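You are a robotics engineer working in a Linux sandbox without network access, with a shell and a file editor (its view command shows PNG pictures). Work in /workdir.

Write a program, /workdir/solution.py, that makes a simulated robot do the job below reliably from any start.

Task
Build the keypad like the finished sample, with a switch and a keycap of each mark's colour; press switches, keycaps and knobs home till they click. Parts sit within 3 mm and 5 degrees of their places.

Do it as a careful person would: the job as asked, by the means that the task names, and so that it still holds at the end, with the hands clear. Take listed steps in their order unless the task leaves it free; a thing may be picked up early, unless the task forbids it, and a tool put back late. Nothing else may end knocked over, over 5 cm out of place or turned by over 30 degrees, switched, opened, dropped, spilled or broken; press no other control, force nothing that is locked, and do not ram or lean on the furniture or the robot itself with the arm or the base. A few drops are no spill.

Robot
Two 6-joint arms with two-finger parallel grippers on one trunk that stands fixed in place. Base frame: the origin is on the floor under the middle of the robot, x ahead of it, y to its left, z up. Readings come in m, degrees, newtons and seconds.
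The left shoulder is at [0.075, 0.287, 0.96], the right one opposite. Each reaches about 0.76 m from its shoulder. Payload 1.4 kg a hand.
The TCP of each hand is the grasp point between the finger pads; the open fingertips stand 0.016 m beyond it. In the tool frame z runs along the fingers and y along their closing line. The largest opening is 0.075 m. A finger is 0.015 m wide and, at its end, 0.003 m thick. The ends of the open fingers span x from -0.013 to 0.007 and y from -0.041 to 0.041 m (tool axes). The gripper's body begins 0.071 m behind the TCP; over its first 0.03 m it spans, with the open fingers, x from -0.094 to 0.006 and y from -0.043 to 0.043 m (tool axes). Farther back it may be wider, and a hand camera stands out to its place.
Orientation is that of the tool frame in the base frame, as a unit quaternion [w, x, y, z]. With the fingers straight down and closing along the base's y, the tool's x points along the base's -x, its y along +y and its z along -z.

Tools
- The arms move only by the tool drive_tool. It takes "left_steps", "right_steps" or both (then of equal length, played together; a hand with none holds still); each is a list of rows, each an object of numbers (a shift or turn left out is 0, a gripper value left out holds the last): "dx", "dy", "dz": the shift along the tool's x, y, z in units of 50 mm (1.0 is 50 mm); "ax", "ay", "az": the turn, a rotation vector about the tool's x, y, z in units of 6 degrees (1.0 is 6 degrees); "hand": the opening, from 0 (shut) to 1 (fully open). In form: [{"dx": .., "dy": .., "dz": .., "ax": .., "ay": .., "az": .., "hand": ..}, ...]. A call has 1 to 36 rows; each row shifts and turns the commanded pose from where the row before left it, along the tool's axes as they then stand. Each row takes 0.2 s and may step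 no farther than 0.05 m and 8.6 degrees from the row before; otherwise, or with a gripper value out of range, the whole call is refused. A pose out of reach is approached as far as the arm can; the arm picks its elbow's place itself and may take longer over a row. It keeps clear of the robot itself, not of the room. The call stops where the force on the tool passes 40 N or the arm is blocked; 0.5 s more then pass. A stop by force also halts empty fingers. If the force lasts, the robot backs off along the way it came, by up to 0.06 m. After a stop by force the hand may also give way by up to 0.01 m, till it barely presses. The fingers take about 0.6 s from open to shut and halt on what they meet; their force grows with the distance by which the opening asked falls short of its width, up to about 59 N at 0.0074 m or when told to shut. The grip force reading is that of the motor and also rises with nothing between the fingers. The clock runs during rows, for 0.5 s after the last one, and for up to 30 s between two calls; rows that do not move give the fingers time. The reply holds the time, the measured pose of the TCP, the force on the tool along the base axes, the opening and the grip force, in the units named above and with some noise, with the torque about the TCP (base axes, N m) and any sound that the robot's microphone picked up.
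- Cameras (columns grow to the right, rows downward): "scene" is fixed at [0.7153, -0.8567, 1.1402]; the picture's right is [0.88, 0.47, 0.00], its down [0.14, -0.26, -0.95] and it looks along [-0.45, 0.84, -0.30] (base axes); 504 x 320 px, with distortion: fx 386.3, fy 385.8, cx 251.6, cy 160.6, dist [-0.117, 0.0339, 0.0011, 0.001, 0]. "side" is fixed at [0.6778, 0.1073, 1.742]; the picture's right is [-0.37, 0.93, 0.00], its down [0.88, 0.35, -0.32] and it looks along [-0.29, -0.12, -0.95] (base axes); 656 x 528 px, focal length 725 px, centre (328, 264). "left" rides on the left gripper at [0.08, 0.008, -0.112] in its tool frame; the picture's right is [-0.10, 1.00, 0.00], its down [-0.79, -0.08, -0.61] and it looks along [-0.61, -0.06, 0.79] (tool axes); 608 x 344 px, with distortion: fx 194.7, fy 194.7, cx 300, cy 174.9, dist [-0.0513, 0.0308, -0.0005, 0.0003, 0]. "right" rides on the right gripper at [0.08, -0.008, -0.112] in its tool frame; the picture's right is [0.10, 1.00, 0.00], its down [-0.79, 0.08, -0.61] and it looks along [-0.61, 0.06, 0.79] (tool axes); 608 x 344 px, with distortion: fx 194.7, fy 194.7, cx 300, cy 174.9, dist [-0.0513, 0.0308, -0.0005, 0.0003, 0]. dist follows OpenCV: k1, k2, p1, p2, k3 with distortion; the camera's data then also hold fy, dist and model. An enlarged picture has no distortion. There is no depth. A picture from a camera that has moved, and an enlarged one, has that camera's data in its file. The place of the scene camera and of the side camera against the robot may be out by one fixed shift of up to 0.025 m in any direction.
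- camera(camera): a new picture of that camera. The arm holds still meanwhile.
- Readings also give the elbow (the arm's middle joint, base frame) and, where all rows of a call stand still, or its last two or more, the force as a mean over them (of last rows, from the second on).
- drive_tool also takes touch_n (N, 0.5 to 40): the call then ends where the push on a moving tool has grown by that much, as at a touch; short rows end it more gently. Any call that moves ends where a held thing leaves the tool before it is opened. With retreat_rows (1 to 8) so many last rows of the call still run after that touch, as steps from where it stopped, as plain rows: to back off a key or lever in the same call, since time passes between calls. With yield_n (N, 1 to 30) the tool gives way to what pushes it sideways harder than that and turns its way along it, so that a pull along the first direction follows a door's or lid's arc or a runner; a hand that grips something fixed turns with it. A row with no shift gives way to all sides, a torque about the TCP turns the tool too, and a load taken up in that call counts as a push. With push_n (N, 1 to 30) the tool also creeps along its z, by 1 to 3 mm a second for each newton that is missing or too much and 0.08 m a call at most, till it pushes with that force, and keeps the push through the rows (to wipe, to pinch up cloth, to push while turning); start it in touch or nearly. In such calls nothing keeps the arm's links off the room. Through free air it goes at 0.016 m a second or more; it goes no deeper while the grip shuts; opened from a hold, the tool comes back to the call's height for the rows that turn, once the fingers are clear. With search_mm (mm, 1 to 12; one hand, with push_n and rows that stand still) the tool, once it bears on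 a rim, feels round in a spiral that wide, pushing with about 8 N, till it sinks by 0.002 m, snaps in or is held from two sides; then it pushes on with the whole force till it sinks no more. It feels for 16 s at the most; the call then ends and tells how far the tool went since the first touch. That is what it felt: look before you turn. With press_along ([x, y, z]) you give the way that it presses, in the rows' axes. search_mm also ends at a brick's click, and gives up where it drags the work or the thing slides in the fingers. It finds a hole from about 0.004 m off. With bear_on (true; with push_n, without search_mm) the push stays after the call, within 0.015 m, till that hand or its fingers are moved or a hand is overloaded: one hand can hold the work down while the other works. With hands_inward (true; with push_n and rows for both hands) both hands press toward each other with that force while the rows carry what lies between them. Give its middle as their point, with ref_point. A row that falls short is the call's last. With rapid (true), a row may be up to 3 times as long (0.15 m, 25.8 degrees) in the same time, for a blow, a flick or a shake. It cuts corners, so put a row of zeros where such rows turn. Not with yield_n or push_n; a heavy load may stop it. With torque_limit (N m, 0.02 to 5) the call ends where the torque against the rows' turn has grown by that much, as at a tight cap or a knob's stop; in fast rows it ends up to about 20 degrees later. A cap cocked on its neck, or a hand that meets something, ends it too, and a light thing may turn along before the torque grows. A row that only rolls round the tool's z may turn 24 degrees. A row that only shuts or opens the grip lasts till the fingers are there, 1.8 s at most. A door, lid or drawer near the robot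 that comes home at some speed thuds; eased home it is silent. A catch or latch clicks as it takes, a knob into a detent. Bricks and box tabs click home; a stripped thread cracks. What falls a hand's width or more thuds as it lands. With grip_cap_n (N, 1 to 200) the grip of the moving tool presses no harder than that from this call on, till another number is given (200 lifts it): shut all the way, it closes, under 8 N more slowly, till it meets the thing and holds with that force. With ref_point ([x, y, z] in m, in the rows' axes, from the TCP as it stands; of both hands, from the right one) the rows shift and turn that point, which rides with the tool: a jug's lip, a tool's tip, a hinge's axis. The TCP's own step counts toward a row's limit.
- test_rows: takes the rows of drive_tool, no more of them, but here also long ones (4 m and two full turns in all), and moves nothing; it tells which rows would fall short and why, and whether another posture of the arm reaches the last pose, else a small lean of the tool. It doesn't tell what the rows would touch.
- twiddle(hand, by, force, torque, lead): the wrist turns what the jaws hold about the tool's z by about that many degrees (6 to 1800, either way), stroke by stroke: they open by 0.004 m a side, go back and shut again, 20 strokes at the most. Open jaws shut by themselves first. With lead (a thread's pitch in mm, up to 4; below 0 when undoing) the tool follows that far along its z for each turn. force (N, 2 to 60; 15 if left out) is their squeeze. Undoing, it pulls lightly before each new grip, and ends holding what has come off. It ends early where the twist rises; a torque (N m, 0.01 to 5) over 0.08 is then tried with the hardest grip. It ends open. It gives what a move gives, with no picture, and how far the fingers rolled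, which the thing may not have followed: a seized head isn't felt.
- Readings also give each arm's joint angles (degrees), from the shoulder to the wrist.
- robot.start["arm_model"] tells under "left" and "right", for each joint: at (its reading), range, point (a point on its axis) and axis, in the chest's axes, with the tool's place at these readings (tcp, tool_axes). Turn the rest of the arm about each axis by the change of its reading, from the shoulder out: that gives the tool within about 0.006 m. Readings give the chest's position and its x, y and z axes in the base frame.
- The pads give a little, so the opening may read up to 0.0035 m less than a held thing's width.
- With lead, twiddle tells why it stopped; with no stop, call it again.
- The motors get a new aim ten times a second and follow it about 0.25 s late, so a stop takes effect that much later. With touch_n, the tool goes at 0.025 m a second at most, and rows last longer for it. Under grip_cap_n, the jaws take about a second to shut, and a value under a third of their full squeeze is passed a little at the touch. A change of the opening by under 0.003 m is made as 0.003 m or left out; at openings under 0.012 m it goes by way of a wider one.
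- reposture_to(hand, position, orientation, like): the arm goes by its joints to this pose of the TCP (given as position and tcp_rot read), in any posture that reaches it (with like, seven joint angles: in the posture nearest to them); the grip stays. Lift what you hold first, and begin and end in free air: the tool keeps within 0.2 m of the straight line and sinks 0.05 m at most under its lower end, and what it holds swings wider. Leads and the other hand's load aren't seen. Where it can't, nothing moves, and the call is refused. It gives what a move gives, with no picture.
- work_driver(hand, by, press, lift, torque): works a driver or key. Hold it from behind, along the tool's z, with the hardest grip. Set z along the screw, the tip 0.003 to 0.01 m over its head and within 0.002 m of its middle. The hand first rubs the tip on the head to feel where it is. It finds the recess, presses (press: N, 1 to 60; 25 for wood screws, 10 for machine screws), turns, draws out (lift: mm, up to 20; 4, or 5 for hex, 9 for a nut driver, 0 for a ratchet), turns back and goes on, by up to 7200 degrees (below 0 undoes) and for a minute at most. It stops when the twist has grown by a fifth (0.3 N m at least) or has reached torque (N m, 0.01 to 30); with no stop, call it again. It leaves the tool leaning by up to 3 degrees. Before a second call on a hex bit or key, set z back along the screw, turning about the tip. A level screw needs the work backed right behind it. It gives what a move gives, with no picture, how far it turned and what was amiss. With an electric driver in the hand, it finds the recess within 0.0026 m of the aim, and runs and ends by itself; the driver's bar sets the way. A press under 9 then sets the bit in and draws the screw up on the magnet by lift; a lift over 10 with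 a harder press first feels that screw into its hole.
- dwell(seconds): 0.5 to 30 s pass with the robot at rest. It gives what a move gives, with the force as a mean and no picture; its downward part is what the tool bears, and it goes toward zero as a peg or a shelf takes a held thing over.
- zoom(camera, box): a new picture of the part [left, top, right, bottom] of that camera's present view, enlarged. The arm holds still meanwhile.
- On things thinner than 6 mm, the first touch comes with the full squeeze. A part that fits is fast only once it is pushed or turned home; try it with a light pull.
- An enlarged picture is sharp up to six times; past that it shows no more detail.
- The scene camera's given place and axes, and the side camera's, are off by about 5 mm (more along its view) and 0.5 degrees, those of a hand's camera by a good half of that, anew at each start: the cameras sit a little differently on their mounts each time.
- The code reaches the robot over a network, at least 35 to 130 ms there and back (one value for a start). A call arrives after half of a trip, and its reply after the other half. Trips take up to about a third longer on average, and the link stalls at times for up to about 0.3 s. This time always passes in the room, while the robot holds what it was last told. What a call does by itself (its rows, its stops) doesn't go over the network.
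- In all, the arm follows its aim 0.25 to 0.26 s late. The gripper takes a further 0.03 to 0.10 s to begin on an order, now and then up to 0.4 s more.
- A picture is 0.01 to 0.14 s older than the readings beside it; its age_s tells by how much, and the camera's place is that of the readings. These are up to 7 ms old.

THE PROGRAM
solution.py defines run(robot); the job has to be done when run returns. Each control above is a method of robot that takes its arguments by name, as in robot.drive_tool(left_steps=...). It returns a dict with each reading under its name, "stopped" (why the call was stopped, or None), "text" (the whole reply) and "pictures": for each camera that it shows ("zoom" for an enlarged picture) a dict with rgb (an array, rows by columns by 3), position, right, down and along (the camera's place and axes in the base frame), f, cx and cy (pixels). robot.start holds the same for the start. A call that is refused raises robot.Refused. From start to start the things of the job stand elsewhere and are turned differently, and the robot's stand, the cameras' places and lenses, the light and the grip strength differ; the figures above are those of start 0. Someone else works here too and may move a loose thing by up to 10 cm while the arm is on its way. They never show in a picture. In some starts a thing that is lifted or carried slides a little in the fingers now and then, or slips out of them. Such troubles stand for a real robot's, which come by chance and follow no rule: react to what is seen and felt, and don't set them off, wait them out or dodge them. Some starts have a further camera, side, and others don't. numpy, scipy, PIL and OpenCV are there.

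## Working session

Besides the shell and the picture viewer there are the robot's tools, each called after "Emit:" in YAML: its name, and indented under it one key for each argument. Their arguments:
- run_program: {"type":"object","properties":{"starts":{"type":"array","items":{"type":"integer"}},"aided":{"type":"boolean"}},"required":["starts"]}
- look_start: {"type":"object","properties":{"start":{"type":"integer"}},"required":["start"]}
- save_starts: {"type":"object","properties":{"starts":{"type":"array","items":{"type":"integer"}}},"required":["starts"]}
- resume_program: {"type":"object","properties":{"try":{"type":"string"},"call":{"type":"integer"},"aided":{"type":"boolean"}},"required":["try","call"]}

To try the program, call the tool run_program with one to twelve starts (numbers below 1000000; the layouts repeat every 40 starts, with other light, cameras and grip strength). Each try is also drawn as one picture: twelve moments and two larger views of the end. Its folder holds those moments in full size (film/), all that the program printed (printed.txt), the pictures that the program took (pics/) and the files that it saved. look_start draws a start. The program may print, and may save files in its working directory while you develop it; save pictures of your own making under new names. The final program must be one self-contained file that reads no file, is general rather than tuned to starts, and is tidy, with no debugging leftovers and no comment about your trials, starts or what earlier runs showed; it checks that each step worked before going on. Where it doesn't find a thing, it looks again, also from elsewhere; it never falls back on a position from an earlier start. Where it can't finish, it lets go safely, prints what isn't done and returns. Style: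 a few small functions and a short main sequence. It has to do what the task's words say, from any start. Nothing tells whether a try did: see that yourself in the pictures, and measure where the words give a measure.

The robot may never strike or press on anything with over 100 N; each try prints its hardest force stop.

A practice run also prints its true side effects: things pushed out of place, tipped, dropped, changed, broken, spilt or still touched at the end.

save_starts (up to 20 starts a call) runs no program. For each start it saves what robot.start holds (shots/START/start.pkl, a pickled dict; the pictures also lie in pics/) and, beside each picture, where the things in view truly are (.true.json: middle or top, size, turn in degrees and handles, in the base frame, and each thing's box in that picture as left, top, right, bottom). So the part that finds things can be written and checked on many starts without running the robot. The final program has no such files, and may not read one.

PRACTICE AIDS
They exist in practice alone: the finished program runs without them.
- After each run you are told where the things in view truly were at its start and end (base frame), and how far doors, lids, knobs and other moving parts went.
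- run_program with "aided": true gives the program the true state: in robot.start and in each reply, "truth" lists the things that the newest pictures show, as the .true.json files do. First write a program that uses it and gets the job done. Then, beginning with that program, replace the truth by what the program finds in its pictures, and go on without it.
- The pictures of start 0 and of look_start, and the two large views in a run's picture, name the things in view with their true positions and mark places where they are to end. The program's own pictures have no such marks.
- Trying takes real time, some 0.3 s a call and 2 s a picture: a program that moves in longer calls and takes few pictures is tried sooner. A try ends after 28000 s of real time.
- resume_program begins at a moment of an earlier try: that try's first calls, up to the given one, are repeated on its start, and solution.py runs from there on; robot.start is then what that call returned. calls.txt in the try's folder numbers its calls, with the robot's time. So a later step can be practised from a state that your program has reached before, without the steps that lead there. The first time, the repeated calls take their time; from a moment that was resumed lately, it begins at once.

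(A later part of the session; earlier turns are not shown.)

View /workdir/runs/061_start13023/film.png

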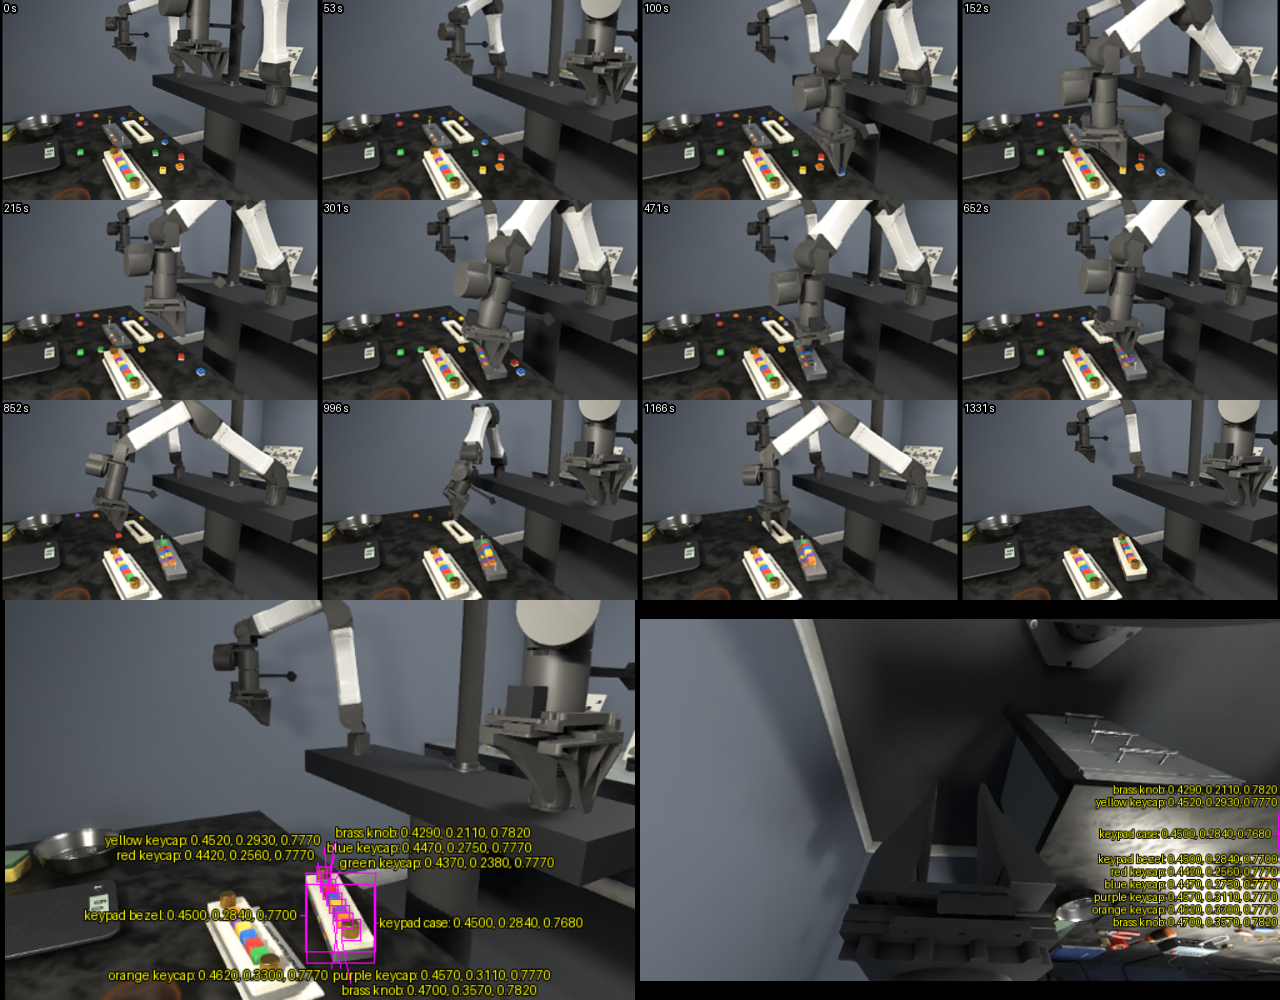

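```bash
cd /workdir; ls runs/061_start13023 runs/061_start13023/film; sed -n 1,60p solution.py
```

```text
runs/061_start13023:
calls.txt
film
film.png
pics
printed.txt
solution.py

runs/061_start13023/film:
00_0s.png
01_53s.png
02_100s.png
03_152s.png
04_215s.png
05_301s.png
06_471s.png
07_652s.png
08_852s.png
09_996s.png
10_1166s.png
11_1331s.png
"""Builds the keypad with two arms, guided by the cameras on their wrists.

Things are found by fitting the edges of their shapes to the pictures. The hand, the part in it and
the seat are measured in one and the same picture, so the errors of the arm's readings drop out.
"""
import copy
from contextlib import contextmanager, suppress
from dataclasses import dataclass, replace
from functools import cached_property
from itertools import product

import cv2
import numpy as np
from scipy.optimize import linear_sum_assignment
from scipy.spatial import ConvexHull
from scipy.spatial.transform import Rotation

MM = 0.001
DEG = np.pi / 180
UP = np.array([0.0, 0.0, 1.0])
TABLE = 0.75
HUES = {"red": 4, "orange": 28, "yellow": 49, "green": 130, "blue": 216, "purple": 268}
BRASS = 38


class Setback(Exception):
    """A step did not work out, and the part has to be begun anew."""


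# ---------------------------------------------------------------- poses and shapes

def rot(vector):
    return cv2.Rodrigues(np.array(vector, float))[0]


def rotvec(R):
    return Rotation.from_matrix(R).as_rotvec()


def norm(vector):
    return np.linalg.norm(vector, axis=-1)


class Pose:
    def __init__(self, p=(0, 0, 0), R=np.eye(3)):
        self.p, self.R = np.array(p, float), np.array(R, float)

    def __matmul__(self, other):
        if isinstance(other, Pose):
            return Pose(self @ other.p, self.R @ other.R)
        return np.asarray(other) @ self.R.T + self.p

    @property
    def inv(self):
        return Pose(-self.R.T @ self.p, self.R.T)

    @property
    def yaw(self):
        return np.arctan2(self.R[1, 0], self.R[0, 0])
```

Emit:
run_program:
  starts: [13000,13001,13003,13004,13006,13007,13008,13010,13011,13012,13015,13016]

```text
start 13000: the program ran to its end; ended at 1150 s after 677 calls; force stops 0; side effects: none; picture: runs/062_start13000/film.png
truly, at the start (base frame, m): keypad case middle [0.563, -0.04, 0.768], turned -90.0 degrees; keypad bezel middle [0.455, -0.03, 0.754], turned -90.0 degrees; green key switch middle [0.504, -0.071, 0.758], turned 170.0 degrees; green keycap middle [0.499, -0.112, 0.755], turned 110.0 degrees; red key switch middle [0.614, 0.074, 0.758], turned 159.0 degrees; red keycap middle [0.512, -0.276, 0.755], turned 90.0 degrees; blue key switch middle [0.441, 0.328, 0.758], turned -141.0 degrees; blue keycap middle [0.4, -0.048, 0.755], turned 69.0 degrees; yellow key switch middle [0.429, 0.098, 0.758], turned -51.0 degrees; yellow keycap middle [0.531, -0.167, 0.755], turned -141.0 degrees; purple key switch middle [0.445, 0.288, 0.758], turned 52.0 degrees; purple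 keycap middle [0.43, -0.178, 0.755], turned 168.0 degrees; orange key switch middle [0.48, 0.109, 0.758], turned -29.0 degrees; orange keycap middle [0.587, -0.171, 0.755], turned 107.0 degrees; brass knob middle [0.623, 0.01, 0.758], turned -174.0 degrees; brass knob middle [0.589, -0.247, 0.758], turned -172.0 degrees
truly, at the end (base frame, m): keypad case middle [0.501, -0.232, 0.768], turned 180.0 degrees; keypad bezel middle [0.502, -0.233, 0.77], turned 179.0 degrees; green key switch middle [0.549, -0.233, 0.769], turned 179.0 degrees; green keycap middle [0.549, -0.233, 0.777], turned 89.0 degrees; red key switch middle [0.53, -0.233, 0.769], turned 90.0 degrees; red keycap middle [0.53, -0.233, 0.777], turned 0.0 degrees; blue key switch middle [0.511, -0.233, 0.769], turned 179.0 degrees; blue keycap middle [0.511, -0.233, 0.777], turned 89.0 degrees; yellow key switch middle [0.492, -0.232, 0.769], turned -91.0 degrees; yellow keycap middle [0.492, -0.232, 0.777], turned -90.0 degrees; purple key switch middle [0.473, -0.232, 0.769], turned -90.0 degrees; purple keycap middle [0.473, -0.232, 0.777], turned 90.0 degrees; orange key switch middle [0.454, -0.232, 0.769], turned -90.0 degrees; orange keycap middle [0.454, -0.232, 0.777], turned 90.0 degrees; brass knob middle [0.425, -0.232, 0.782], turned 104.0 degrees; brass knob middle [0.577, -0.233, 0.782], turned -168.0 degrees
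case: the place is empty after all
brass knob: it slipped out of the fingers

start 13001: the program ran to its end; ended at 1076 s after 601 calls; force stops 0; side effects: none; picture: runs/062_start13001/film.png
truly, at the start (base frame, m): keypad case middle [0.562, 0.032, 0.768], turned -78.0 degrees; keypad bezel middle [0.405, 0.07, 0.754], turned -90.0 degrees; green key switch middle [0.359, 0.242, 0.758], turned -105.0 degrees; green keycap middle [0.601, -0.159, 0.755], turned 135.0 degrees; red key switch middle [0.405, 0.327, 0.758], turned -60.0 degrees; red keycap middle [0.485, 0.135, 0.755], turned 115.0 degrees; blue key switch middle [0.482, -0.005, 0.758], turned 56.0 degrees; blue keycap middle [0.434, 0.21, 0.755], turned 73.0 degrees; yellow key switch middle [0.356, 0.117, 0.758], turned -78.0 degrees; yellow keycap middle [0.471, 0.036, 0.755], turned 120.0 degrees; purple key switch middle [0.537, 0.185, 0.758], turned -90.0 degrees; purple keycap middle [0.514, -0.116, 0.755], turned -35.0 degrees; orange key switch middle [0.36, 0.402, 0.758], turned -118.0 degrees; orange keycap middle [0.441, -0.081, 0.755], turned 59.0 degrees; brass knob middle [0.469, 0.089, 0.758], turned -150.0 degrees; brass knob middle [0.357, -0.054, 0.758], turned 28.0 degrees
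truly, at the end (base frame, m): keypad case middle [0.415, 0.286, 0.768], turned -97.0 degrees; keypad bezel middle [0.414, 0.285, 0.77], turned -97.0 degrees; green key switch middle [0.421, 0.333, 0.769], turned 173.0 degrees; green keycap middle [0.421, 0.333, 0.777], turned 83.0 degrees; red key switch middle [0.418, 0.314, 0.769], turned 173.0 degrees; red keycap middle [0.418, 0.314, 0.777], turned -7.0 degrees; blue key switch middle [0.416, 0.295, 0.769], turned -6.0 degrees; blue keycap middle [0.416, 0.295, 0.777], turned -7.0 degrees; yellow key switch middle [0.414, 0.276, 0.769], turned 172.0 degrees; yellow keycap middle [0.414, 0.276, 0.777], turned 83.0 degrees; purple key switch middle [0.411, 0.257, 0.769], turned 171.0 degrees; purple keycap middle [0.411, 0.257, 0.777], turned -7.0 degrees; orange key switch middle [0.409, 0.238, 0.769], turned 172.0 degrees; orange keycap middle [0.409, 0.238, 0.777], turned -8.0 degrees; brass knob middle [0.424, 0.361, 0.782], turned -156.0 degrees; brass knob middle [0.405, 0.21, 0.782], turned 52.0 degrees

start 13003: the program ran to its end; ended at 2140 s after 1003 calls; force stops 0; side effects: kp cap purple on the floor; picture: runs/062_start13003/film.png
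truly, at the start (base frame, m): keypad case middle [0.502, -0.021, 0.768], turned -89.0 degrees; keypad bezel middle [0.416, -0.033, 0.754], turned -99.0 degrees; green key switch middle [0.401, 0.313, 0.758], turned -95.0 degrees; green keycap middle [0.418, 0.117, 0.755], turned 131.0 degrees; red key switch middle [0.444, 0.174, 0.758], turned -111.0 degrees; red keycap middle [0.608, -0.129, 0.755], turned -177.0 degrees; blue key switch middle [0.355, 0.1, 0.758], turned -70.0 degrees; blue keycap middle [0.484, -0.189, 0.755], turned 94.0 degrees; yellow key switch middle [0.386, 0.162, 0.758], turned -39.0 degrees; yellow keycap middle [0.387, -0.174, 0.755], turned 156.0 degrees; purple key switch middle [0.564, 0.056, 0.758], turned -61.0 degrees; purple keycap middle [0.494, -0.288, 0.755], turned -91.0 degrees; orange key switch middle [0.352, 0.014, 0.758], turned -75.0 degrees; orange keycap middle [0.588, -0.195, 0.755], turned -113.0 degrees; brass knob middle [0.343, -0.082, 0.758], turned -84.0 degrees; brass knob middle [0.573, -0.279, 0.758], turned 103.0 degrees
truly, at the end (base frame, m): keypad case middle [0.431, -0.198, 0.768], turned -143.0 degrees; keypad bezel middle [0.431, -0.198, 0.77], turned -143.0 degrees; green key switch middle [0.47, -0.17, 0.769], turned 128.0 degrees; green keycap middle [0.47, -0.17, 0.777], turned -53.0 degrees; red key switch middle [0.454, -0.181, 0.769], turned -143.0 degrees; red keycap middle [0.454, -0.181, 0.777], turned -143.0 degrees; blue key switch middle [0.439, -0.193, 0.769], turned -53.0 degrees; blue keycap middle [0.439, -0.193, 0.777], turned -53.0 degrees; yellow key switch middle [0.424, -0.204, 0.769], turned -54.0 degrees; yellow keycap middle [0.424, -0.204, 0.777], turned 127.0 degrees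; purple key switch middle [0.409, -0.216, 0.769], turned -55.0 degrees; purple keycap middle [0.797, -0.408, 0.008], turned -45.0 degrees; orange key switch middle [0.393, -0.227, 0.769], turned -53.0 degrees; orange keycap middle [0.393, -0.227, 0.777], turned 127.0 degrees; brass knob middle [0.492, -0.153, 0.782], turned 150.0 degrees; brass knob middle [0.371, -0.244, 0.782], turned 111.0 degrees
purple keycap: it slipped out of the fingers
purple keycap: it is not to be seen
purple keycap: it is not to be seen
orange keycap: it is not where it was seen
purple keycap: it is not to be seen
purple keycap: it is not to be seen
case: the place is empty after all
Not done: purple keycap

start 13004: the program ran to its end; ended at 1038 s after 594 calls; force stops 0; side effects: none; picture: runs/062_start13004/film.png
truly, at the start (base frame, m): keypad case middle [0.551, -0.08, 0.768], turned 105.0 degrees; keypad bezel middle [0.405, -0.03, 0.754], turned -90.0 degrees; green key switch middle [0.451, 0.105, 0.758], turned 25.0 degrees; green keycap middle [0.465, -0.066, 0.755], turned 23.0 degrees; red key switch middle [0.497, 0.052, 0.758], turned 148.0 degrees; red keycap middle [0.453, -0.261, 0.755], turned 89.0 degrees; blue key switch middle [0.397, 0.318, 0.758], turned -46.0 degrees; blue keycap middle [0.456, -0.154, 0.755], turned 89.0 degrees; yellow key switch middle [0.365, 0.196, 0.758], turned 173.0 degrees; yellow keycap middle [0.362, 0.126, 0.755], turned -38.0 degrees; purple key switch middle [0.356, -0.107, 0.758], turned 169.0 degrees; purple keycap middle [0.574, -0.25, 0.755], turned -93.0 degrees; orange key switch middle [0.4, 0.209, 0.758], turned -78.0 degrees; orange keycap middle [0.443, -0.3, 0.755], turned -30.0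 degrees; brass knob middle [0.414, -0.153, 0.758], turned -7.0 degrees; brass knob middle [0.393, -0.296, 0.758], turned -172.0 degrees
truly, at the end (base frame, m): keypad case middle [0.442, -0.233, 0.768], turned -179.0 degrees; keypad bezel middle [0.443, -0.233, 0.77], turned -179.0 degrees; green key switch middle [0.49, -0.232, 0.769], turned -179.0 degrees; green keycap middle [0.49, -0.232, 0.777], turned -89.0 degrees; red key switch middle [0.471, -0.232, 0.769], turned 91.0 degrees; red keycap middle [0.471, -0.232, 0.777], turned 90.0 degrees; blue key switch middle [0.452, -0.232, 0.769], turned -179.0 degrees; blue keycap middle [0.452, -0.232, 0.777], turned 90.0 degrees; yellow key switch middle [0.433, -0.233, 0.769], turned 91.0 degrees; yellow keycap middle [0.433, -0.233, 0.777], turned -91.0 degrees; purple key switch middle [0.414, -0.233, 0.769], turned -180.0 degrees; purple keycap middle [0.414, -0.233, 0.777], turned -90.0 degrees; orange key switch middle [0.395, -0.233, 0.769], turned -179.0 degrees; orange keycap middle [0.395, -0.233, 0.777], turned 0.0 degrees; brass knob middle [0.366, -0.233, 0.782], turned -21.0 degrees; brass knob middle [0.518, -0.232, 0.782], turned 100.0 degrees

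start 13006: the program ran to its end; ended at 1199 s after 639 calls; force stops 0; side effects: none; picture: runs/062_start13006/film.png
truly, at the start (base frame, m): keypad case middle [0.574, -0.115, 0.768], turned -85.0 degrees; keypad bezel middle [0.378, 0.127, 0.754], turned 83.0 degrees; green key switch middle [0.582, 0.022, 0.758], turned 74.0 degrees; green keycap middle [0.502, 0.062, 0.755], turned -70.0 degrees; red key switch middle [0.448, 0.227, 0.758], turned 85.0 degrees; red keycap middle [0.489, -0.154, 0.755], turned 64.0 degrees; blue key switch middle [0.356, -0.055, 0.758], turned -134.0 degrees; blue keycap middle [0.361, -0.141, 0.755], turned 179.0 degrees; yellow key switch middle [0.457, -0.099, 0.758], turned 105.0 degrees; yellow keycap middle [0.422, -0.016, 0.755], turned -74.0 degrees; purple key switch middle [0.405, 0.27, 0.758], turned -171.0 degrees; purple keycap middle [0.437, -0.236, 0.755], turned -65.0 degrees; orange key switch middle [0.547, 0.058, 0.758], turned -19.0 degrees; orange keycap middle [0.406, -0.061, 0.755], turned 13.0 degrees; brass knob middle [0.404, -0.162, 0.758], turned 72.0 degrees; brass knob middle [0.594, -0.246, 0.758], turned 60.0 degrees
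truly, at the end (base frame, m): keypad case middle [0.478, -0.148, 0.768], turned -85.0 degrees; keypad bezel middle [0.477, -0.148, 0.77], turned 95.0 degrees; green key switch middle [0.473, -0.101, 0.769], turned 95.0 degrees; green keycap middle [0.473, -0.101, 0.777], turned -85.0 degrees; red key switch middle [0.475, -0.12, 0.769], turned 96.0 degrees; red keycap middle [0.475, -0.12, 0.777], turned 5.0 degrees; blue key switch middle [0.477, -0.139, 0.769], turned 94.0 degrees; blue keycap middle [0.477, -0.139, 0.777], turned 5.0 degrees; yellow key switch middle [0.479, -0.158, 0.769], turned -85.0 degrees; yellow keycap middle [0.479, -0.158, 0.777], turned -174.0 degrees; purple key switch middle [0.48, -0.177, 0.769], turned 5.0 degrees; purple keycap middle [0.48, -0.177, 0.777], turned 95.0 degrees; orange key switch middle [0.482, -0.196, 0.769], turned -174.0 degrees; orange keycap middle [0.482, -0.196, 0.777], turned -84.0 degrees; brass knob middle [0.471, -0.073, 0.782], turned -88.0 degrees; brass knob middle [0.485, -0.224, 0.782], turned -27.0 degrees

start 13007: the program ran to its end; ended at 1430 s after 752 calls; force stops 0; side effects: none; picture: runs/062_start13007/film.png
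truly, at the start (base frame, m): keypad case middle [0.564, 0.029, 0.768], turned -89.0 degrees; keypad bezel middle [0.492, 0.021, 0.754], turned -93.0 degrees; green key switch middle [0.488, 0.224, 0.758], turned 63.0 degrees; green keycap middle [0.627, 0.06, 0.755], turned 54.0 degrees; red key switch middle [0.439, 0.305, 0.758], turned -172.0 degrees; red keycap middle [0.535, -0.23, 0.755], turned -15.0 degrees; blue key switch middle [0.525, -0.106, 0.758], turned 110.0 degrees; blue keycap middle [0.418, -0.075, 0.755], turned 30.0 degrees; yellow key switch middle [0.631, 0.115, 0.758], turned 138.0 degrees; yellow keycap middle [0.417, -0.033, 0.755], turned -53.0 degrees; purple key switch middle [0.476, 0.331, 0.758], turned 114.0 degrees; purple keycap middle [0.383, 0.048, 0.755], turned -44.0 degrees; orange key switch middle [0.429, 0.36, 0.758], turned 83.0 degrees; orange keycap middle [0.644, -0.078, 0.755], turned -75.0 degrees; brass knob middle [0.63, -0.033, 0.758], turned 28.0 degrees; brass knob middle [0.534, -0.149, 0.758], turned -24.0 degrees
truly, at the end (base frame, m): keypad case middle [0.424, 0.235, 0.768], turned -91.0 degrees; keypad bezel middle [0.424, 0.235, 0.77], turned -91.0 degrees; green key switch middle [0.425, 0.282, 0.769], turned -90.0 degrees; green keycap middle [0.425, 0.282, 0.777], turned -1.0 degrees; red key switch middle [0.425, 0.263, 0.769], turned -1.0 degrees; red keycap middle [0.425, 0.263, 0.777], turned 89.0 degrees; blue key switch middle [0.424, 0.244, 0.769], turned 0.0 degrees; blue keycap middle [0.424, 0.244, 0.777], turned -2.0 degrees; yellow key switch middle [0.424, 0.225, 0.769], turned 89.0 degrees; yellow keycap middle [0.424, 0.225, 0.777], turned -1.0 degrees; purple key switch middle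 [0.424, 0.206, 0.769], turned -91.0 degrees; purple keycap middle [0.424, 0.206, 0.777], turned 0.0 degrees; orange key switch middle [0.424, 0.187, 0.769], turned -1.0 degrees; orange keycap middle [0.424, 0.187, 0.777], turned 179.0 degrees; brass knob middle [0.425, 0.31, 0.782], turned -121.0 degrees; brass knob middle [0.423, 0.159, 0.782], turned -144.0 degrees
yellow switch: it is not where it was seen
yellow switch: it is not where it was seen
yellow switch: it is not where it was seen
yellow switch: it is not where it was seen

start 13008: the program ran to its end; ended at 1054 s after 571 calls; force stops 0; side effects: none; picture: runs/062_start13008/film.png
truly, at the start (base frame, m): keypad case middle [0.526, -0.019, 0.768], turned -94.0 degrees; keypad bezel middle [0.355, 0.12, 0.754], turned -90.0 degrees; green key switch middle [0.343, 0.451, 0.758], turned 4.0 degrees; green keycap middle [0.468, 0.029, 0.755], turned 160.0 degrees; red key switch middle [0.345, 0.391, 0.758], turned -76.0 degrees; red keycap middle [0.393, -0.065, 0.755], turned -130.0 degrees; blue key switch middle [0.334, 0.275, 0.758], turned 7.0 degrees; blue keycap middle [0.424, 0.163, 0.755], turned 130.0 degrees; yellow key switch middle [0.301, 0.066, 0.758], turned -101.0 degrees; yellow keycap middle [0.421, 0.048, 0.755], turned -167.0 degrees; purple key switch middle [0.443, 0.224, 0.758], turned 24.0 degrees; purple keycap middle [0.443, -0.071, 0.755], turned -1.0 degrees; orange key switch middle [0.322, 0.35, 0.758], turned 38.0 degrees; orange keycap middle [0.426, -0.111, 0.755], turned -142.0 degrees; brass knob middle [0.46, 0.083, 0.758], turned -166.0 degrees; brass knob middle [0.341, -0.008, 0.758], turned 61.0 degrees
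truly, at the end (base frame, m): keypad case middle [0.479, 0.155, 0.768], turned -93.0 degrees; keypad bezel middle [0.479, 0.154, 0.77], turned -93.0 degrees; green key switch middle [0.481, 0.202, 0.769], turned -93.0 degrees; green keycap middle [0.481, 0.202, 0.777], turned -93.0 degrees; red key switch middle [0.48, 0.183, 0.769], turned 177.0 degrees; red keycap middle [0.48, 0.183, 0.777], turned 87.0 degrees; blue key switch middle [0.479, 0.164, 0.769], turned -93.0 degrees; blue keycap middle [0.479, 0.164, 0.777], turned 87.0 degrees; yellow key switch middle [0.478, 0.145, 0.769], turned 177.0 degrees; yellow keycap middle [0.478, 0.145, 0.777], turned 177.0 degrees; purple key switch middle [0.477, 0.126, 0.769], turned -95.0 degrees; purple keycap middle [0.477, 0.126, 0.777], turned 177.0 degrees; orange key switch middle [0.476, 0.107, 0.769], turned -3.0 degrees; orange keycap middle [0.476, 0.107, 0.777], turned -3.0 degrees; brass knob middle [0.475, 0.079, 0.782], turned -121.0 degrees; brass knob middle [0.483, 0.231, 0.782], turned 63.0 degrees

start 13010: the program ran to its end; ended at 939 s after 520 calls; force stops 0; side effects: none; picture: runs/062_start13010/film.png
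truly, at the start (base frame, m): keypad case middle [0.431, 0.046, 0.768], turned 94.0 degrees; keypad bezel middle [0.305, 0.02, 0.754], turned -90.0 degrees; green key switch middle [0.303, 0.145, 0.758], turned 105.0 degrees; green keycap middle [0.385, -0.242, 0.755], turned -49.0 degrees; red key switch middle [0.327, 0.236, 0.758], turned -36.0 degrees; red keycap middle [0.349, -0.107, 0.755], turned -90.0 degrees; blue key switch middle [0.283, -0.114, 0.758], turned 57.0 degrees; blue keycap middle [0.237, -0.097, 0.755], turned -149.0 degrees; yellow key switch middle [0.292, 0.337, 0.758], turned 2.0 degrees; yellow keycap middle [0.477, -0.094, 0.755], turned 131.0 degrees; purple key switch middle [0.338, 0.387, 0.758], turned 98.0 degrees; purple keycap middle [0.25, 0.003, 0.755], turned -158.0 degrees; orange key switch middle [0.362, 0.133, 0.758], turned 162.0 degrees; orange keycap middle [0.27, -0.2, 0.755], turned -28.0 degrees; brass knob middle [0.432, -0.127, 0.758], turned -96.0 degrees; brass knob middle [0.362, -0.013, 0.758], turned -11.0 degrees
truly, at the end (base frame, m): keypad case middle [0.431, 0.046, 0.768], turned 94.0 degrees; keypad bezel middle [0.431, 0.045, 0.77], turned -86.0 degrees; green key switch middle [0.434, -0.002, 0.769], turned 4.0 degrees; green keycap middle [0.434, -0.002, 0.777], turned 4.0 degrees; red key switch middle [0.433, 0.017, 0.769], turned -86.0 degrees; red keycap middle [0.433, 0.017, 0.777], turned -85.0 degrees; blue key switch middle [0.431, 0.036, 0.769], turned 95.0 degrees; blue keycap middle [0.431, 0.036, 0.777], turned 94.0 degrees; yellow key switch middle [0.43, 0.055, 0.769], turned -84.0 degrees; yellow keycap middle [0.43, 0.055, 0.777], turned -176.0 degrees; purple key switch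 middle [0.429, 0.074, 0.769], turned 4.0 degrees; purple keycap middle [0.429, 0.074, 0.777], turned 94.0 degrees; orange key switch middle [0.427, 0.093, 0.769], turned 94.0 degrees; orange keycap middle [0.427, 0.093, 0.777], turned -176.0 degrees; brass knob middle [0.425, 0.121, 0.782], turned -27.0 degrees; brass knob middle [0.436, -0.03, 0.782], turned 99.0 degrees

start 13011: the program ran to its end; ended at 1273 s after 715 calls; force stops 0; side effects: none; picture: runs/062_start13011/film.png
truly, at the start (base frame, m): keypad case middle [0.575, 0.075, 0.768], turned -92.0 degrees; keypad bezel middle [0.469, 0.103, 0.754], turned -91.0 degrees; green key switch middle [0.458, 0.319, 0.758], turned -85.0 degrees; green keycap middle [0.516, -0.075, 0.755], turned 97.0 degrees; red key switch middle [0.483, 0.269, 0.758], turned 124.0 degrees; red keycap middle [0.549, -0.194, 0.755], turned 131.0 degrees; blue key switch middle [0.522, 0.104, 0.758], turned 127.0 degrees; blue keycap middle [0.448, -0.017, 0.755], turned 77.0 degrees; yellow key switch middle [0.497, 0.355, 0.758], turned -142.0 degrees; yellow keycap middle [0.595, -0.05, 0.755], turned 81.0 degrees; purple key switch middle [0.516, -0.023, 0.758], turned 153.0 degrees; purple keycap middle [0.415, -0.141, 0.755], turned -154.0 degrees; orange key switch middle [0.411, -0.064, 0.758], turned 79.0 degrees; orange keycap middle [0.636, -0.018, 0.755], turned 57.0 degrees; brass knob middle [0.464, 0.223, 0.758], turned -95.0 degrees; brass knob middle [0.486, -0.181, 0.758], turned -60.0 degrees
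truly, at the end (base frame, m): keypad case middle [0.492, -0.063, 0.768], turned -124.0 degrees; keypad bezel middle [0.493, -0.063, 0.77], turned -124.0 degrees; green key switch middle [0.519, -0.024, 0.769], turned -124.0 degrees; green keycap middle [0.519, -0.024, 0.777], turned 146.0 degrees; red key switch middle [0.508, -0.04, 0.769], turned 56.0 degrees; red keycap middle [0.508, -0.04, 0.777], turned -125.0 degrees; blue key switch middle [0.497, -0.055, 0.769], turned 56.0 degrees; blue keycap middle [0.497, -0.055, 0.777], turned 55.0 degrees; yellow key switch middle [0.486, -0.071, 0.769], turned 144.0 degrees; yellow keycap middle [0.486, -0.071, 0.777], turned 146.0 degrees; purple key switch middle [0.476, -0.087, 0.769], turned 55.0 degrees; purple keycap middle [0.476, -0.087, 0.777], turned -35.0 degrees; orange key switch middle [0.465, -0.103, 0.769], turned 144.0 degrees; orange keycap middle [0.465, -0.103, 0.777], turned 146.0 degrees; brass knob middle [0.449, -0.126, 0.782], turned 25.0 degrees; brass knob middle [0.535, -0.001, 0.782], turned -151.0 degrees
case: the place is empty after all

start 13012: the program ran to its end; ended at 1371 s after 759 calls; force stops 0; side effects: none; picture: runs/062_start13012/film.png
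truly, at the start (base frame, m): keypad case middle [0.52, 0.07, 0.768], turned -90.0 degrees; keypad bezel middle [0.405, 0.07, 0.754], turned -90.0 degrees; green key switch middle [0.455, 0.076, 0.758], turned -64.0 degrees; green keycap middle [0.594, -0.094, 0.755], turned -81.0 degrees; red key switch middle [0.42, 0.402, 0.758], turned -45.0 degrees; red keycap middle [0.569, -0.165, 0.755], turned -166.0 degrees; blue key switch middle [0.458, 0.026, 0.758], turned 21.0 degrees; blue keycap middle [0.499, -0.077, 0.755], turned 17.0 degrees; yellow key switch middle [0.394, 0.266, 0.758], turned -176.0 degrees; yellow keycap middle [0.417, -0.079, 0.755], turned 64.0 degrees; purple key switch middle [0.45, 0.273, 0.758], turned -144.0 degrees; purple keycap middle [0.573, -0.024, 0.755], turned -126.0 degrees; orange key switch middle [0.397, 0.204, 0.758], turned -49.0 degrees; orange keycap middle [0.453, -0.027, 0.755], turned -1.0 degrees; brass knob middle [0.545, -0.075, 0.758], turned -105.0 degrees; brass knob middle [0.413, -0.211, 0.758], turned -152.0 degrees
truly, at the end (base frame, m): keypad case middle [0.424, 0.275, 0.768], turned -91.0 degrees; keypad bezel middle [0.424, 0.275, 0.77], turned -91.0 degrees; green key switch middle [0.425, 0.323, 0.769], turned -179.0 degrees; green keycap middle [0.425, 0.323, 0.777], turned 180.0 degrees; red key switch middle [0.425, 0.303, 0.769], turned 177.0 degrees; red keycap middle [0.425, 0.303, 0.777], turned 89.0 degrees; blue key switch middle [0.424, 0.284, 0.769], turned -90.0 degrees; blue keycap middle [0.424, 0.284, 0.777], turned -91.0 degrees; yellow key switch middle [0.424, 0.265, 0.769], turned 87.0 degrees; yellow keycap middle [0.424, 0.265, 0.777], turned -1.0 degrees; purple key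 switch middle [0.424, 0.246, 0.769], turned 89.0 degrees; purple keycap middle [0.424, 0.246, 0.777], turned 89.0 degrees; orange key switch middle [0.423, 0.227, 0.769], turned 88.0 degrees; orange keycap middle [0.423, 0.227, 0.777], turned -91.0 degrees; brass knob middle [0.423, 0.199, 0.782], turned 150.0 degrees; brass knob middle [0.426, 0.351, 0.782], turned 105.0 degrees
green switch: it is not where it was seen

start 13015: the program ran to its end; ended at 1074 s after 620 calls; force stops 0; side effects: none; picture: runs/062_start13015/film.png
truly, at the start (base frame, m): keypad case middle [0.57, -0.08, 0.768], turned -90.0 degrees; keypad bezel middle [0.508, -0.056, 0.754], turned -91.0 degrees; green key switch middle [0.424, -0.001, 0.758], turned 107.0 degrees; green keycap middle [0.454, -0.334, 0.755], turned -138.0 degrees; red key switch middle [0.428, 0.251, 0.758], turned 18.0 degrees; red keycap middle [0.536, -0.198, 0.755], turned -87.0 degrees; blue key switch middle [0.406, 0.04, 0.758], turned -35.0 degrees; blue keycap middle [0.437, -0.071, 0.755], turned 23.0 degrees; yellow key switch middle [0.491, 0.295, 0.758], turned 3.0 degrees; yellow keycap middle [0.629, 0.009, 0.755], turned -18.0 degrees; purple key switch middle [0.458, 0.014, 0.758], turned 102.0 degrees; purple keycap middle [0.555, -0.275, 0.755], turned 110.0 degrees; orange key switch middle [0.47, 0.243, 0.758], turned -97.0 degrees; orange keycap middle [0.552, -0.33, 0.755], turned 69.0 degrees; brass knob middle [0.447, -0.189, 0.758], turned 146.0 degrees; brass knob middle [0.396, -0.231, 0.758], turned 138.0 degrees
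truly, at the end (base frame, m): keypad case middle [0.492, -0.238, 0.768], turned -149.0 degrees; keypad bezel middle [0.492, -0.238, 0.77], turned -149.0 degrees; green key switch middle [0.532, -0.213, 0.769], turned 121.0 degrees; green keycap middle [0.532, -0.213, 0.777], turned -148.0 degrees; red key switch middle [0.516, -0.223, 0.769], turned 31.0 degrees; red keycap middle [0.516, -0.223, 0.777], turned -149.0 degrees; blue key switch middle [0.5, -0.233, 0.769], turned -59.0 degrees; blue keycap middle [0.5, -0.233, 0.777], turned 31.0 degrees; yellow key switch middle [0.483, -0.243, 0.769], turned 121.0 degrees; yellow keycap middle [0.483, -0.243, 0.777], turned -59.0 degrees; purple key switch middle [0.467, -0.253, 0.769], turned 120.0 degrees; purple keycap middle [0.467, -0.253, 0.777], turned 121.0 degrees; orange key switch middle [0.451, -0.263, 0.769], turned -59.0 degrees; orange keycap middle [0.451, -0.263, 0.777], turned -149.0 degrees; brass knob middle [0.427, -0.277, 0.782], turned 30.0 degrees; brass knob middle [0.557, -0.199, 0.782], turned 125.0 degrees

start 13016: the program ran to its end; ended at 1037 s after 568 calls; force stops 1, the hardest at 40 N; side effects: none; picture: runs/062_start13016/film.png
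truly, at the start (base frame, m): keypad case middle [0.47, 0.02, 0.768], turned -90.0 degrees; keypad bezel middle [0.341, 0.047, 0.754], turned -88.0 degrees; green key switch middle [0.5, -0.103, 0.758], turned -115.0 degrees; green keycap middle [0.554, -0.17, 0.755], turned 110.0 degrees; red key switch middle [0.34, 0.252, 0.758], turned -134.0 degrees; red keycap middle [0.381, -0.227, 0.755], turned 95.0 degrees; blue key switch middle [0.361, -0.113, 0.758], turned 43.0 degrees; blue keycap middle [0.52, 0.122, 0.755], turned 69.0 degrees; yellow key switch middle [0.398, 0.288, 0.758], turned 35.0 degrees; yellow keycap middle [0.401, -0.002, 0.755], turned 121.0 degrees; purple key switch middle [0.307, 0.342, 0.758], turned 11.0 degrees; purple keycap middle [0.492, -0.203, 0.755], turned 10.0 degrees; orange key switch middle [0.526, 0.007, 0.758], turned -147.0 degrees; orange keycap middle [0.501, -0.261, 0.755], turned 174.0 degrees; brass knob middle [0.408, -0.127, 0.758], turned -146.0 degrees; brass knob middle [0.528, -0.036, 0.758], turned -107.0 degrees
truly, at the end (base frame, m): keypad case middle [0.47, 0.02, 0.768], turned -90.0 degrees; keypad bezel middle [0.47, 0.019, 0.77], turned -90.0 degrees; green key switch middle [0.47, 0.068, 0.769], turned 179.0 degrees; green keycap middle [0.47, 0.068, 0.777], turned -90.0 degrees; red key switch middle [0.47, 0.048, 0.769], turned 180.0 degrees; red keycap middle [0.47, 0.048, 0.777], turned -89.0 degrees; blue key switch middle [0.47, 0.029, 0.769], turned 1.0 degrees; blue keycap middle [0.47, 0.029, 0.777], turned 0.0 degrees; yellow key switch middle [0.47, 0.01, 0.769], turned 0.0 degrees; yellow keycap middle [0.47, 0.01, 0.777], turned -180.0 degrees; purple key switch middle [0.47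, -0.009, 0.769], turned 0.0 degrees; purple keycap middle [0.47, -0.009, 0.777], turned 0.0 degrees; orange key switch middle [0.47, -0.028, 0.769], turned -91.0 degrees; orange keycap middle [0.47, -0.028, 0.777], turned 180.0 degrees; brass knob middle [0.47, 0.096, 0.782], turned -161.0 degrees; brass knob middle [0.47, -0.056, 0.782], turned 165.0 degrees
```

```bash
cd /workdir/runs/062_start13003; cat printed.txt; grep -n -i -E "left the tool|thud|stopped" calls.txt | cut -c1-260 | head -20; head -3 calls.txt | cut -c1-300; ls pics | wc -l
```

```text
purple keycap: it slipped out of the fingers
purple keycap: it is not to be seen
purple keycap: it is not to be seen
orange keycap: it is not where it was seen
purple keycap: it is not to be seen
purple keycap: it is not to be seen
case: the place is empty after all
Not done: purple keycap
1 3.6 s drive_tool
2 5.8 s drive_tool
3 6.0 s zoom
716
```

View /workdir/runs/062_start13003/film.png

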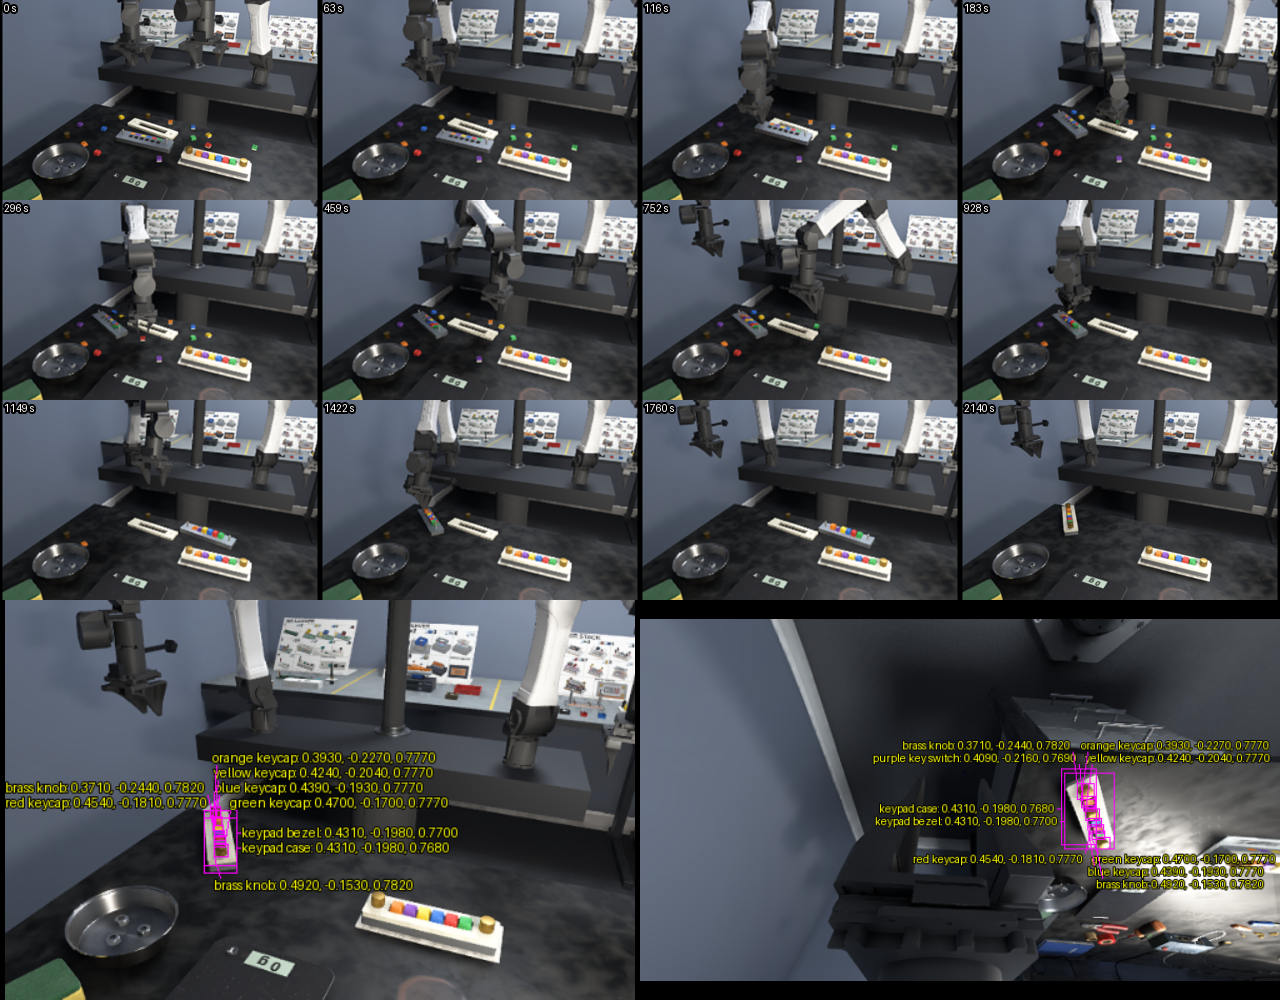

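```bash
cd /workdir/runs/062_start13003; awk '$2>925 && $2<1030' calls.txt | tr '\n' ';' | cut -c1-3000; echo; ls pics | grep png | tr '\n' ' ' | cut -c1-6000
```

```text
504 925.7 s drive_tool;505 927.4 s drive_tool;506 927.5 s zoom;507 931.2 s drive_tool;508 931.4 s zoom;509 935.0 s drive_tool;510 935.1 s zoom;511 938.7 s drive_tool;512 938.9 s zoom;513 940.7 s drive_tool;514 944.1 s drive_tool;515 945.2 s drive_tool;516 947.0 s drive_tool;517 948.1 s drive_tool;518 948.2 s zoom;519 951.9 s drive_tool;520 952.0 s zoom;521 954.2 s drive_tool;522 956.8 s drive_tool;523 956.9 s zoom;524 960.0 s drive_tool;525 960.1 s zoom;526 963.2 s drive_tool;527 963.3 s zoom;528 966.6 s drive_tool;529 966.7 s zoom;530 967.8 s drive_tool;531 969.8 s drive_tool;532 972.6 s drive_tool;533 973.8 s drive_tool;534 977.3 s drive_tool;535 977.4 s zoom;536 983.0 s drive_tool;537 983.1 s zoom;538 988.8 s drive_tool;539 988.9 s zoom;540 993.8 s drive_tool;541 994.0 s zoom;542 999.4 s drive_tool;543 999.5 s zoom;544 1005.0 s drive_tool;545 1005.1 s zoom;546 1009.8 s drive_tool;547 1009.9 s zoom;548 1017.6 s drive_tool;549 1021.8 s drive_tool;550 1022.1 s zoom;551 1027.5 s drive_tool;552 1027.6 s zoom;

000_left.png 000_right.png 000_scene.png 000_side.png 004_zoom.png 006_zoom.png 009_zoom.png 011_zoom.png 013_zoom.png 016_zoom.png 018_zoom.png 020_zoom.png 022_zoom.png 025_zoom.png 029_zoom.png 032_zoom.png 034_zoom.png 036_zoom.png 038_zoom.png 041_zoom.png 043_zoom.png 045_zoom.png 048_zoom.png 051_zoom.png 055_zoom.png 057_zoom.png 071_zoom.png 074_zoom.png 078_zoom.png 080_zoom.png 084_zoom.png 086_zoom.png 097_zoom.png 1000_zoom.png 1007_zoom.png 1009_zoom.png 1012_zoom.png 1014_zoom.png 1018_zoom.png 101_zoom.png 1020_zoom.png 1022_zoom.png 1024_zoom.png 1026_zoom.png 1028_zoom.png 1031_zoom.png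 1033_zoom.png 1035_zoom.png 1039_zoom.png 1044_zoom.png 1046_zoom.png 1049_zoom.png 104_zoom.png 1051_zoom.png 1055_zoom.png 1057_zoom.png 1059_zoom.png 1061_zoom.png 1065_zoom.png 1070_zoom.png 107_zoom.png 120_zoom.png 124_zoom.png 126_zoom.png 128_zoom.png 131_zoom.png 135_zoom.png 137_zoom.png 140_zoom.png 142_zoom.png 150_zoom.png 152_zoom.png 154_zoom.png 157_zoom.png 164_zoom.png 167_zoom.png 171_zoom.png 173_zoom.png 175_zoom.png 177_zoom.png 180_zoom.png 192_zoom.png 194_zoom.png 198_zoom.png 200_zoom.png 202_zoom.png 206_zoom.png 209_zoom.png 211_zoom.png 213_zoom.png 221_zoom.png 223_zoom.png 225_zoom.png 227_zoom.png 234_zoom.png 236_zoom.png 239_zoom.png 241_zoom.png 246_zoom.png 248_zoom.png 250_zoom.png 252_zoom.png 260_zoom.png 262_zoom.png 264_zoom.png 266_zoom.png 273_zoom.png 276_zoom.png 280_zoom.png 282_zoom.png 294_zoom.png 297_zoom.png 299_zoom.png 303_zoom.png 305_zoom.png 307_zoom.png 310_zoom.png 312_zoom.png 319_zoom.png 321_zoom.png 324_zoom.png 326_zoom.png 332_zoom.png 335_zoom.png 338_zoom.png 341_zoom.png 343_zoom.png 356_zoom.png 359_zoom.png 361_zoom.png 363_zoom.png 367_zoom.png 369_zoom.png 371_zoom.png 373_zoom.png 381_zoom.png 383_zoom.png 385_zoom.png 387_zoom.png 394_zoom.png 396_zoom.png 399_zoom.png 401_zoom.png 403_zoom.png 407_zoom.png 409_zoom.png 411_zoom.png 414_zoom.png 421_zoom.png 423_zoom.png 425_zoom.png 427_zoom.png 434_zoom.png 437_zoom.png 440_zoom.png 442_zoom.png 444_zoom.png 457_zoom.png 460_zoom.png 462_zoom.png 466_zoom.png 468_zoom.png 470_zoom.png 472_zoom.png 479_zoom.png 481_zoom.png 484_zoom.png 486_zoom.png 488_zoom.png 499_zoom.png 503_zoom.png 505_zoom.png 509_zoom.png 511_zoom.png 513_zoom.png 515_zoom.png 521_zoom.png 523_zoom.png 526_zoom.png 529_zoom.png 533_zoom.png 535_zoom.png 537_zoom.png 539_zoom.png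 545_zoom.png 547_zoom.png 550_zoom.png 552_zoom.png 554_zoom.png 558_zoom.png 561_zoom.png 563_zoom.png 565_zoom.png 571_zoom.png 573_zoom.png 576_zoom.png 578_zoom.png 580_zoom.png 582_zoom.png 589_zoom.png 591_zoom.png 593_zoom.png 595_zoom.png 597_zoom.png 599_zoom.png 601_zoom.png 604_zoom.png 606_zoom.png 609_zoom.png 611_zoom.png 613_zoom.png 615_zoom.png 617_zoom.png 619_zoom.png 621_zoom.png 624_zoom.png 627_zoom.png 629_zoom.png 632_zoom.png 634_zoom.png 636_zoom.png 639_zoom.png 641_zoom.png 651_zoom.png 653_zoom.png 655_zoom.png 657_zoom.png 659_zoom.png 661_zoom.png 664_zoom.png 666_zoom.png 669_zoom.png 671_zoom.png 673_zoom.png 675_zoom.png 677_zoom.png 679_zoom.png 681_zoom.png 683_zoom.png 686_zoom.png 689_zoom.png 692_zoom.png 694_zoom.png 696_zoom.png 699_zoom.png 701_zoom.png 711_zoom.png 713_zoom.png 716_zoom.png 719_zoom.png 721_zoom.png 724_zoom.png 726_zoom.png 731_zoom.png 733_zoom.png 735_zoom.png 737_zoom.png 743_zoom.png 745_zoom.png 747_zoom.png 749_zoom.png 751_zoom.png 753_zoom.png 755_zoom.png 757_zoom.png 761_zoom.png 763_zoom.png 765_zoom.png 767_zoom.png 769_zoom.png 771_zoom.png 773_zoom.png 775_zoom.png 777_zoom.png 780_zoom.png 783_zoom.png 786_zoom.png 789_zoom.png 791_zoom.png 799_zoom.png 801_zoom.png 803_zoom.png 805_zoom.png 807_zoom.png 809_zoom.png 811_zoom.png 813_zoom.png 816_zoom.png 818_zoom.png 821_zoom.png 823_zoom.png 825_zoom.png 827_zoom.png 829_zoom.png 831_zoom.png 833_zoom.png 835_zoom.png 837_zoom.png 839_zoom.png 841_zoom.png 843_zoom.png 846_zoom.png 850_zoom.png 852_zoom.png 855_zoom.png 858_zoom.png 861_zoom.png 864_zoom.png 867_zoom.png 869_zoom.png 871_zoom.png 874_zoom.png 876_zoom.png 879_zoom.png 881_zoom.png 883_zoom.png 885_zoom.png 887_zoom.png 890_zoom.png 893_zoom.png 896_zoom.png 899_zoom.png 902_zoom.png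 905_zoom.png 909_zoom.png 911_zoom.png 913_zoom.png 916_zoom.png 918_zoom.png 920_zoom.png 922_zoom.png 924_zoom.png 926_zoom.png 928_zoom.png 931_zoom.png 934_zoom.png 938_zoom.png 941_zoom.png 944_zoom.png 947_zoom.png 950_zoom.png 952_zoom.png 954_zoom.png 956_zoom.png 958_zoom.png 960_zoom.png 962_zoom.png 965_zoom.png 967_zoom.png 969_zoom.png 972_zoom.png 974_zoom.png 985_zoom.png 987_zoom.png 990_zoom.png 992_zoom.png 996_zoom.png 998_zoom.png 
```

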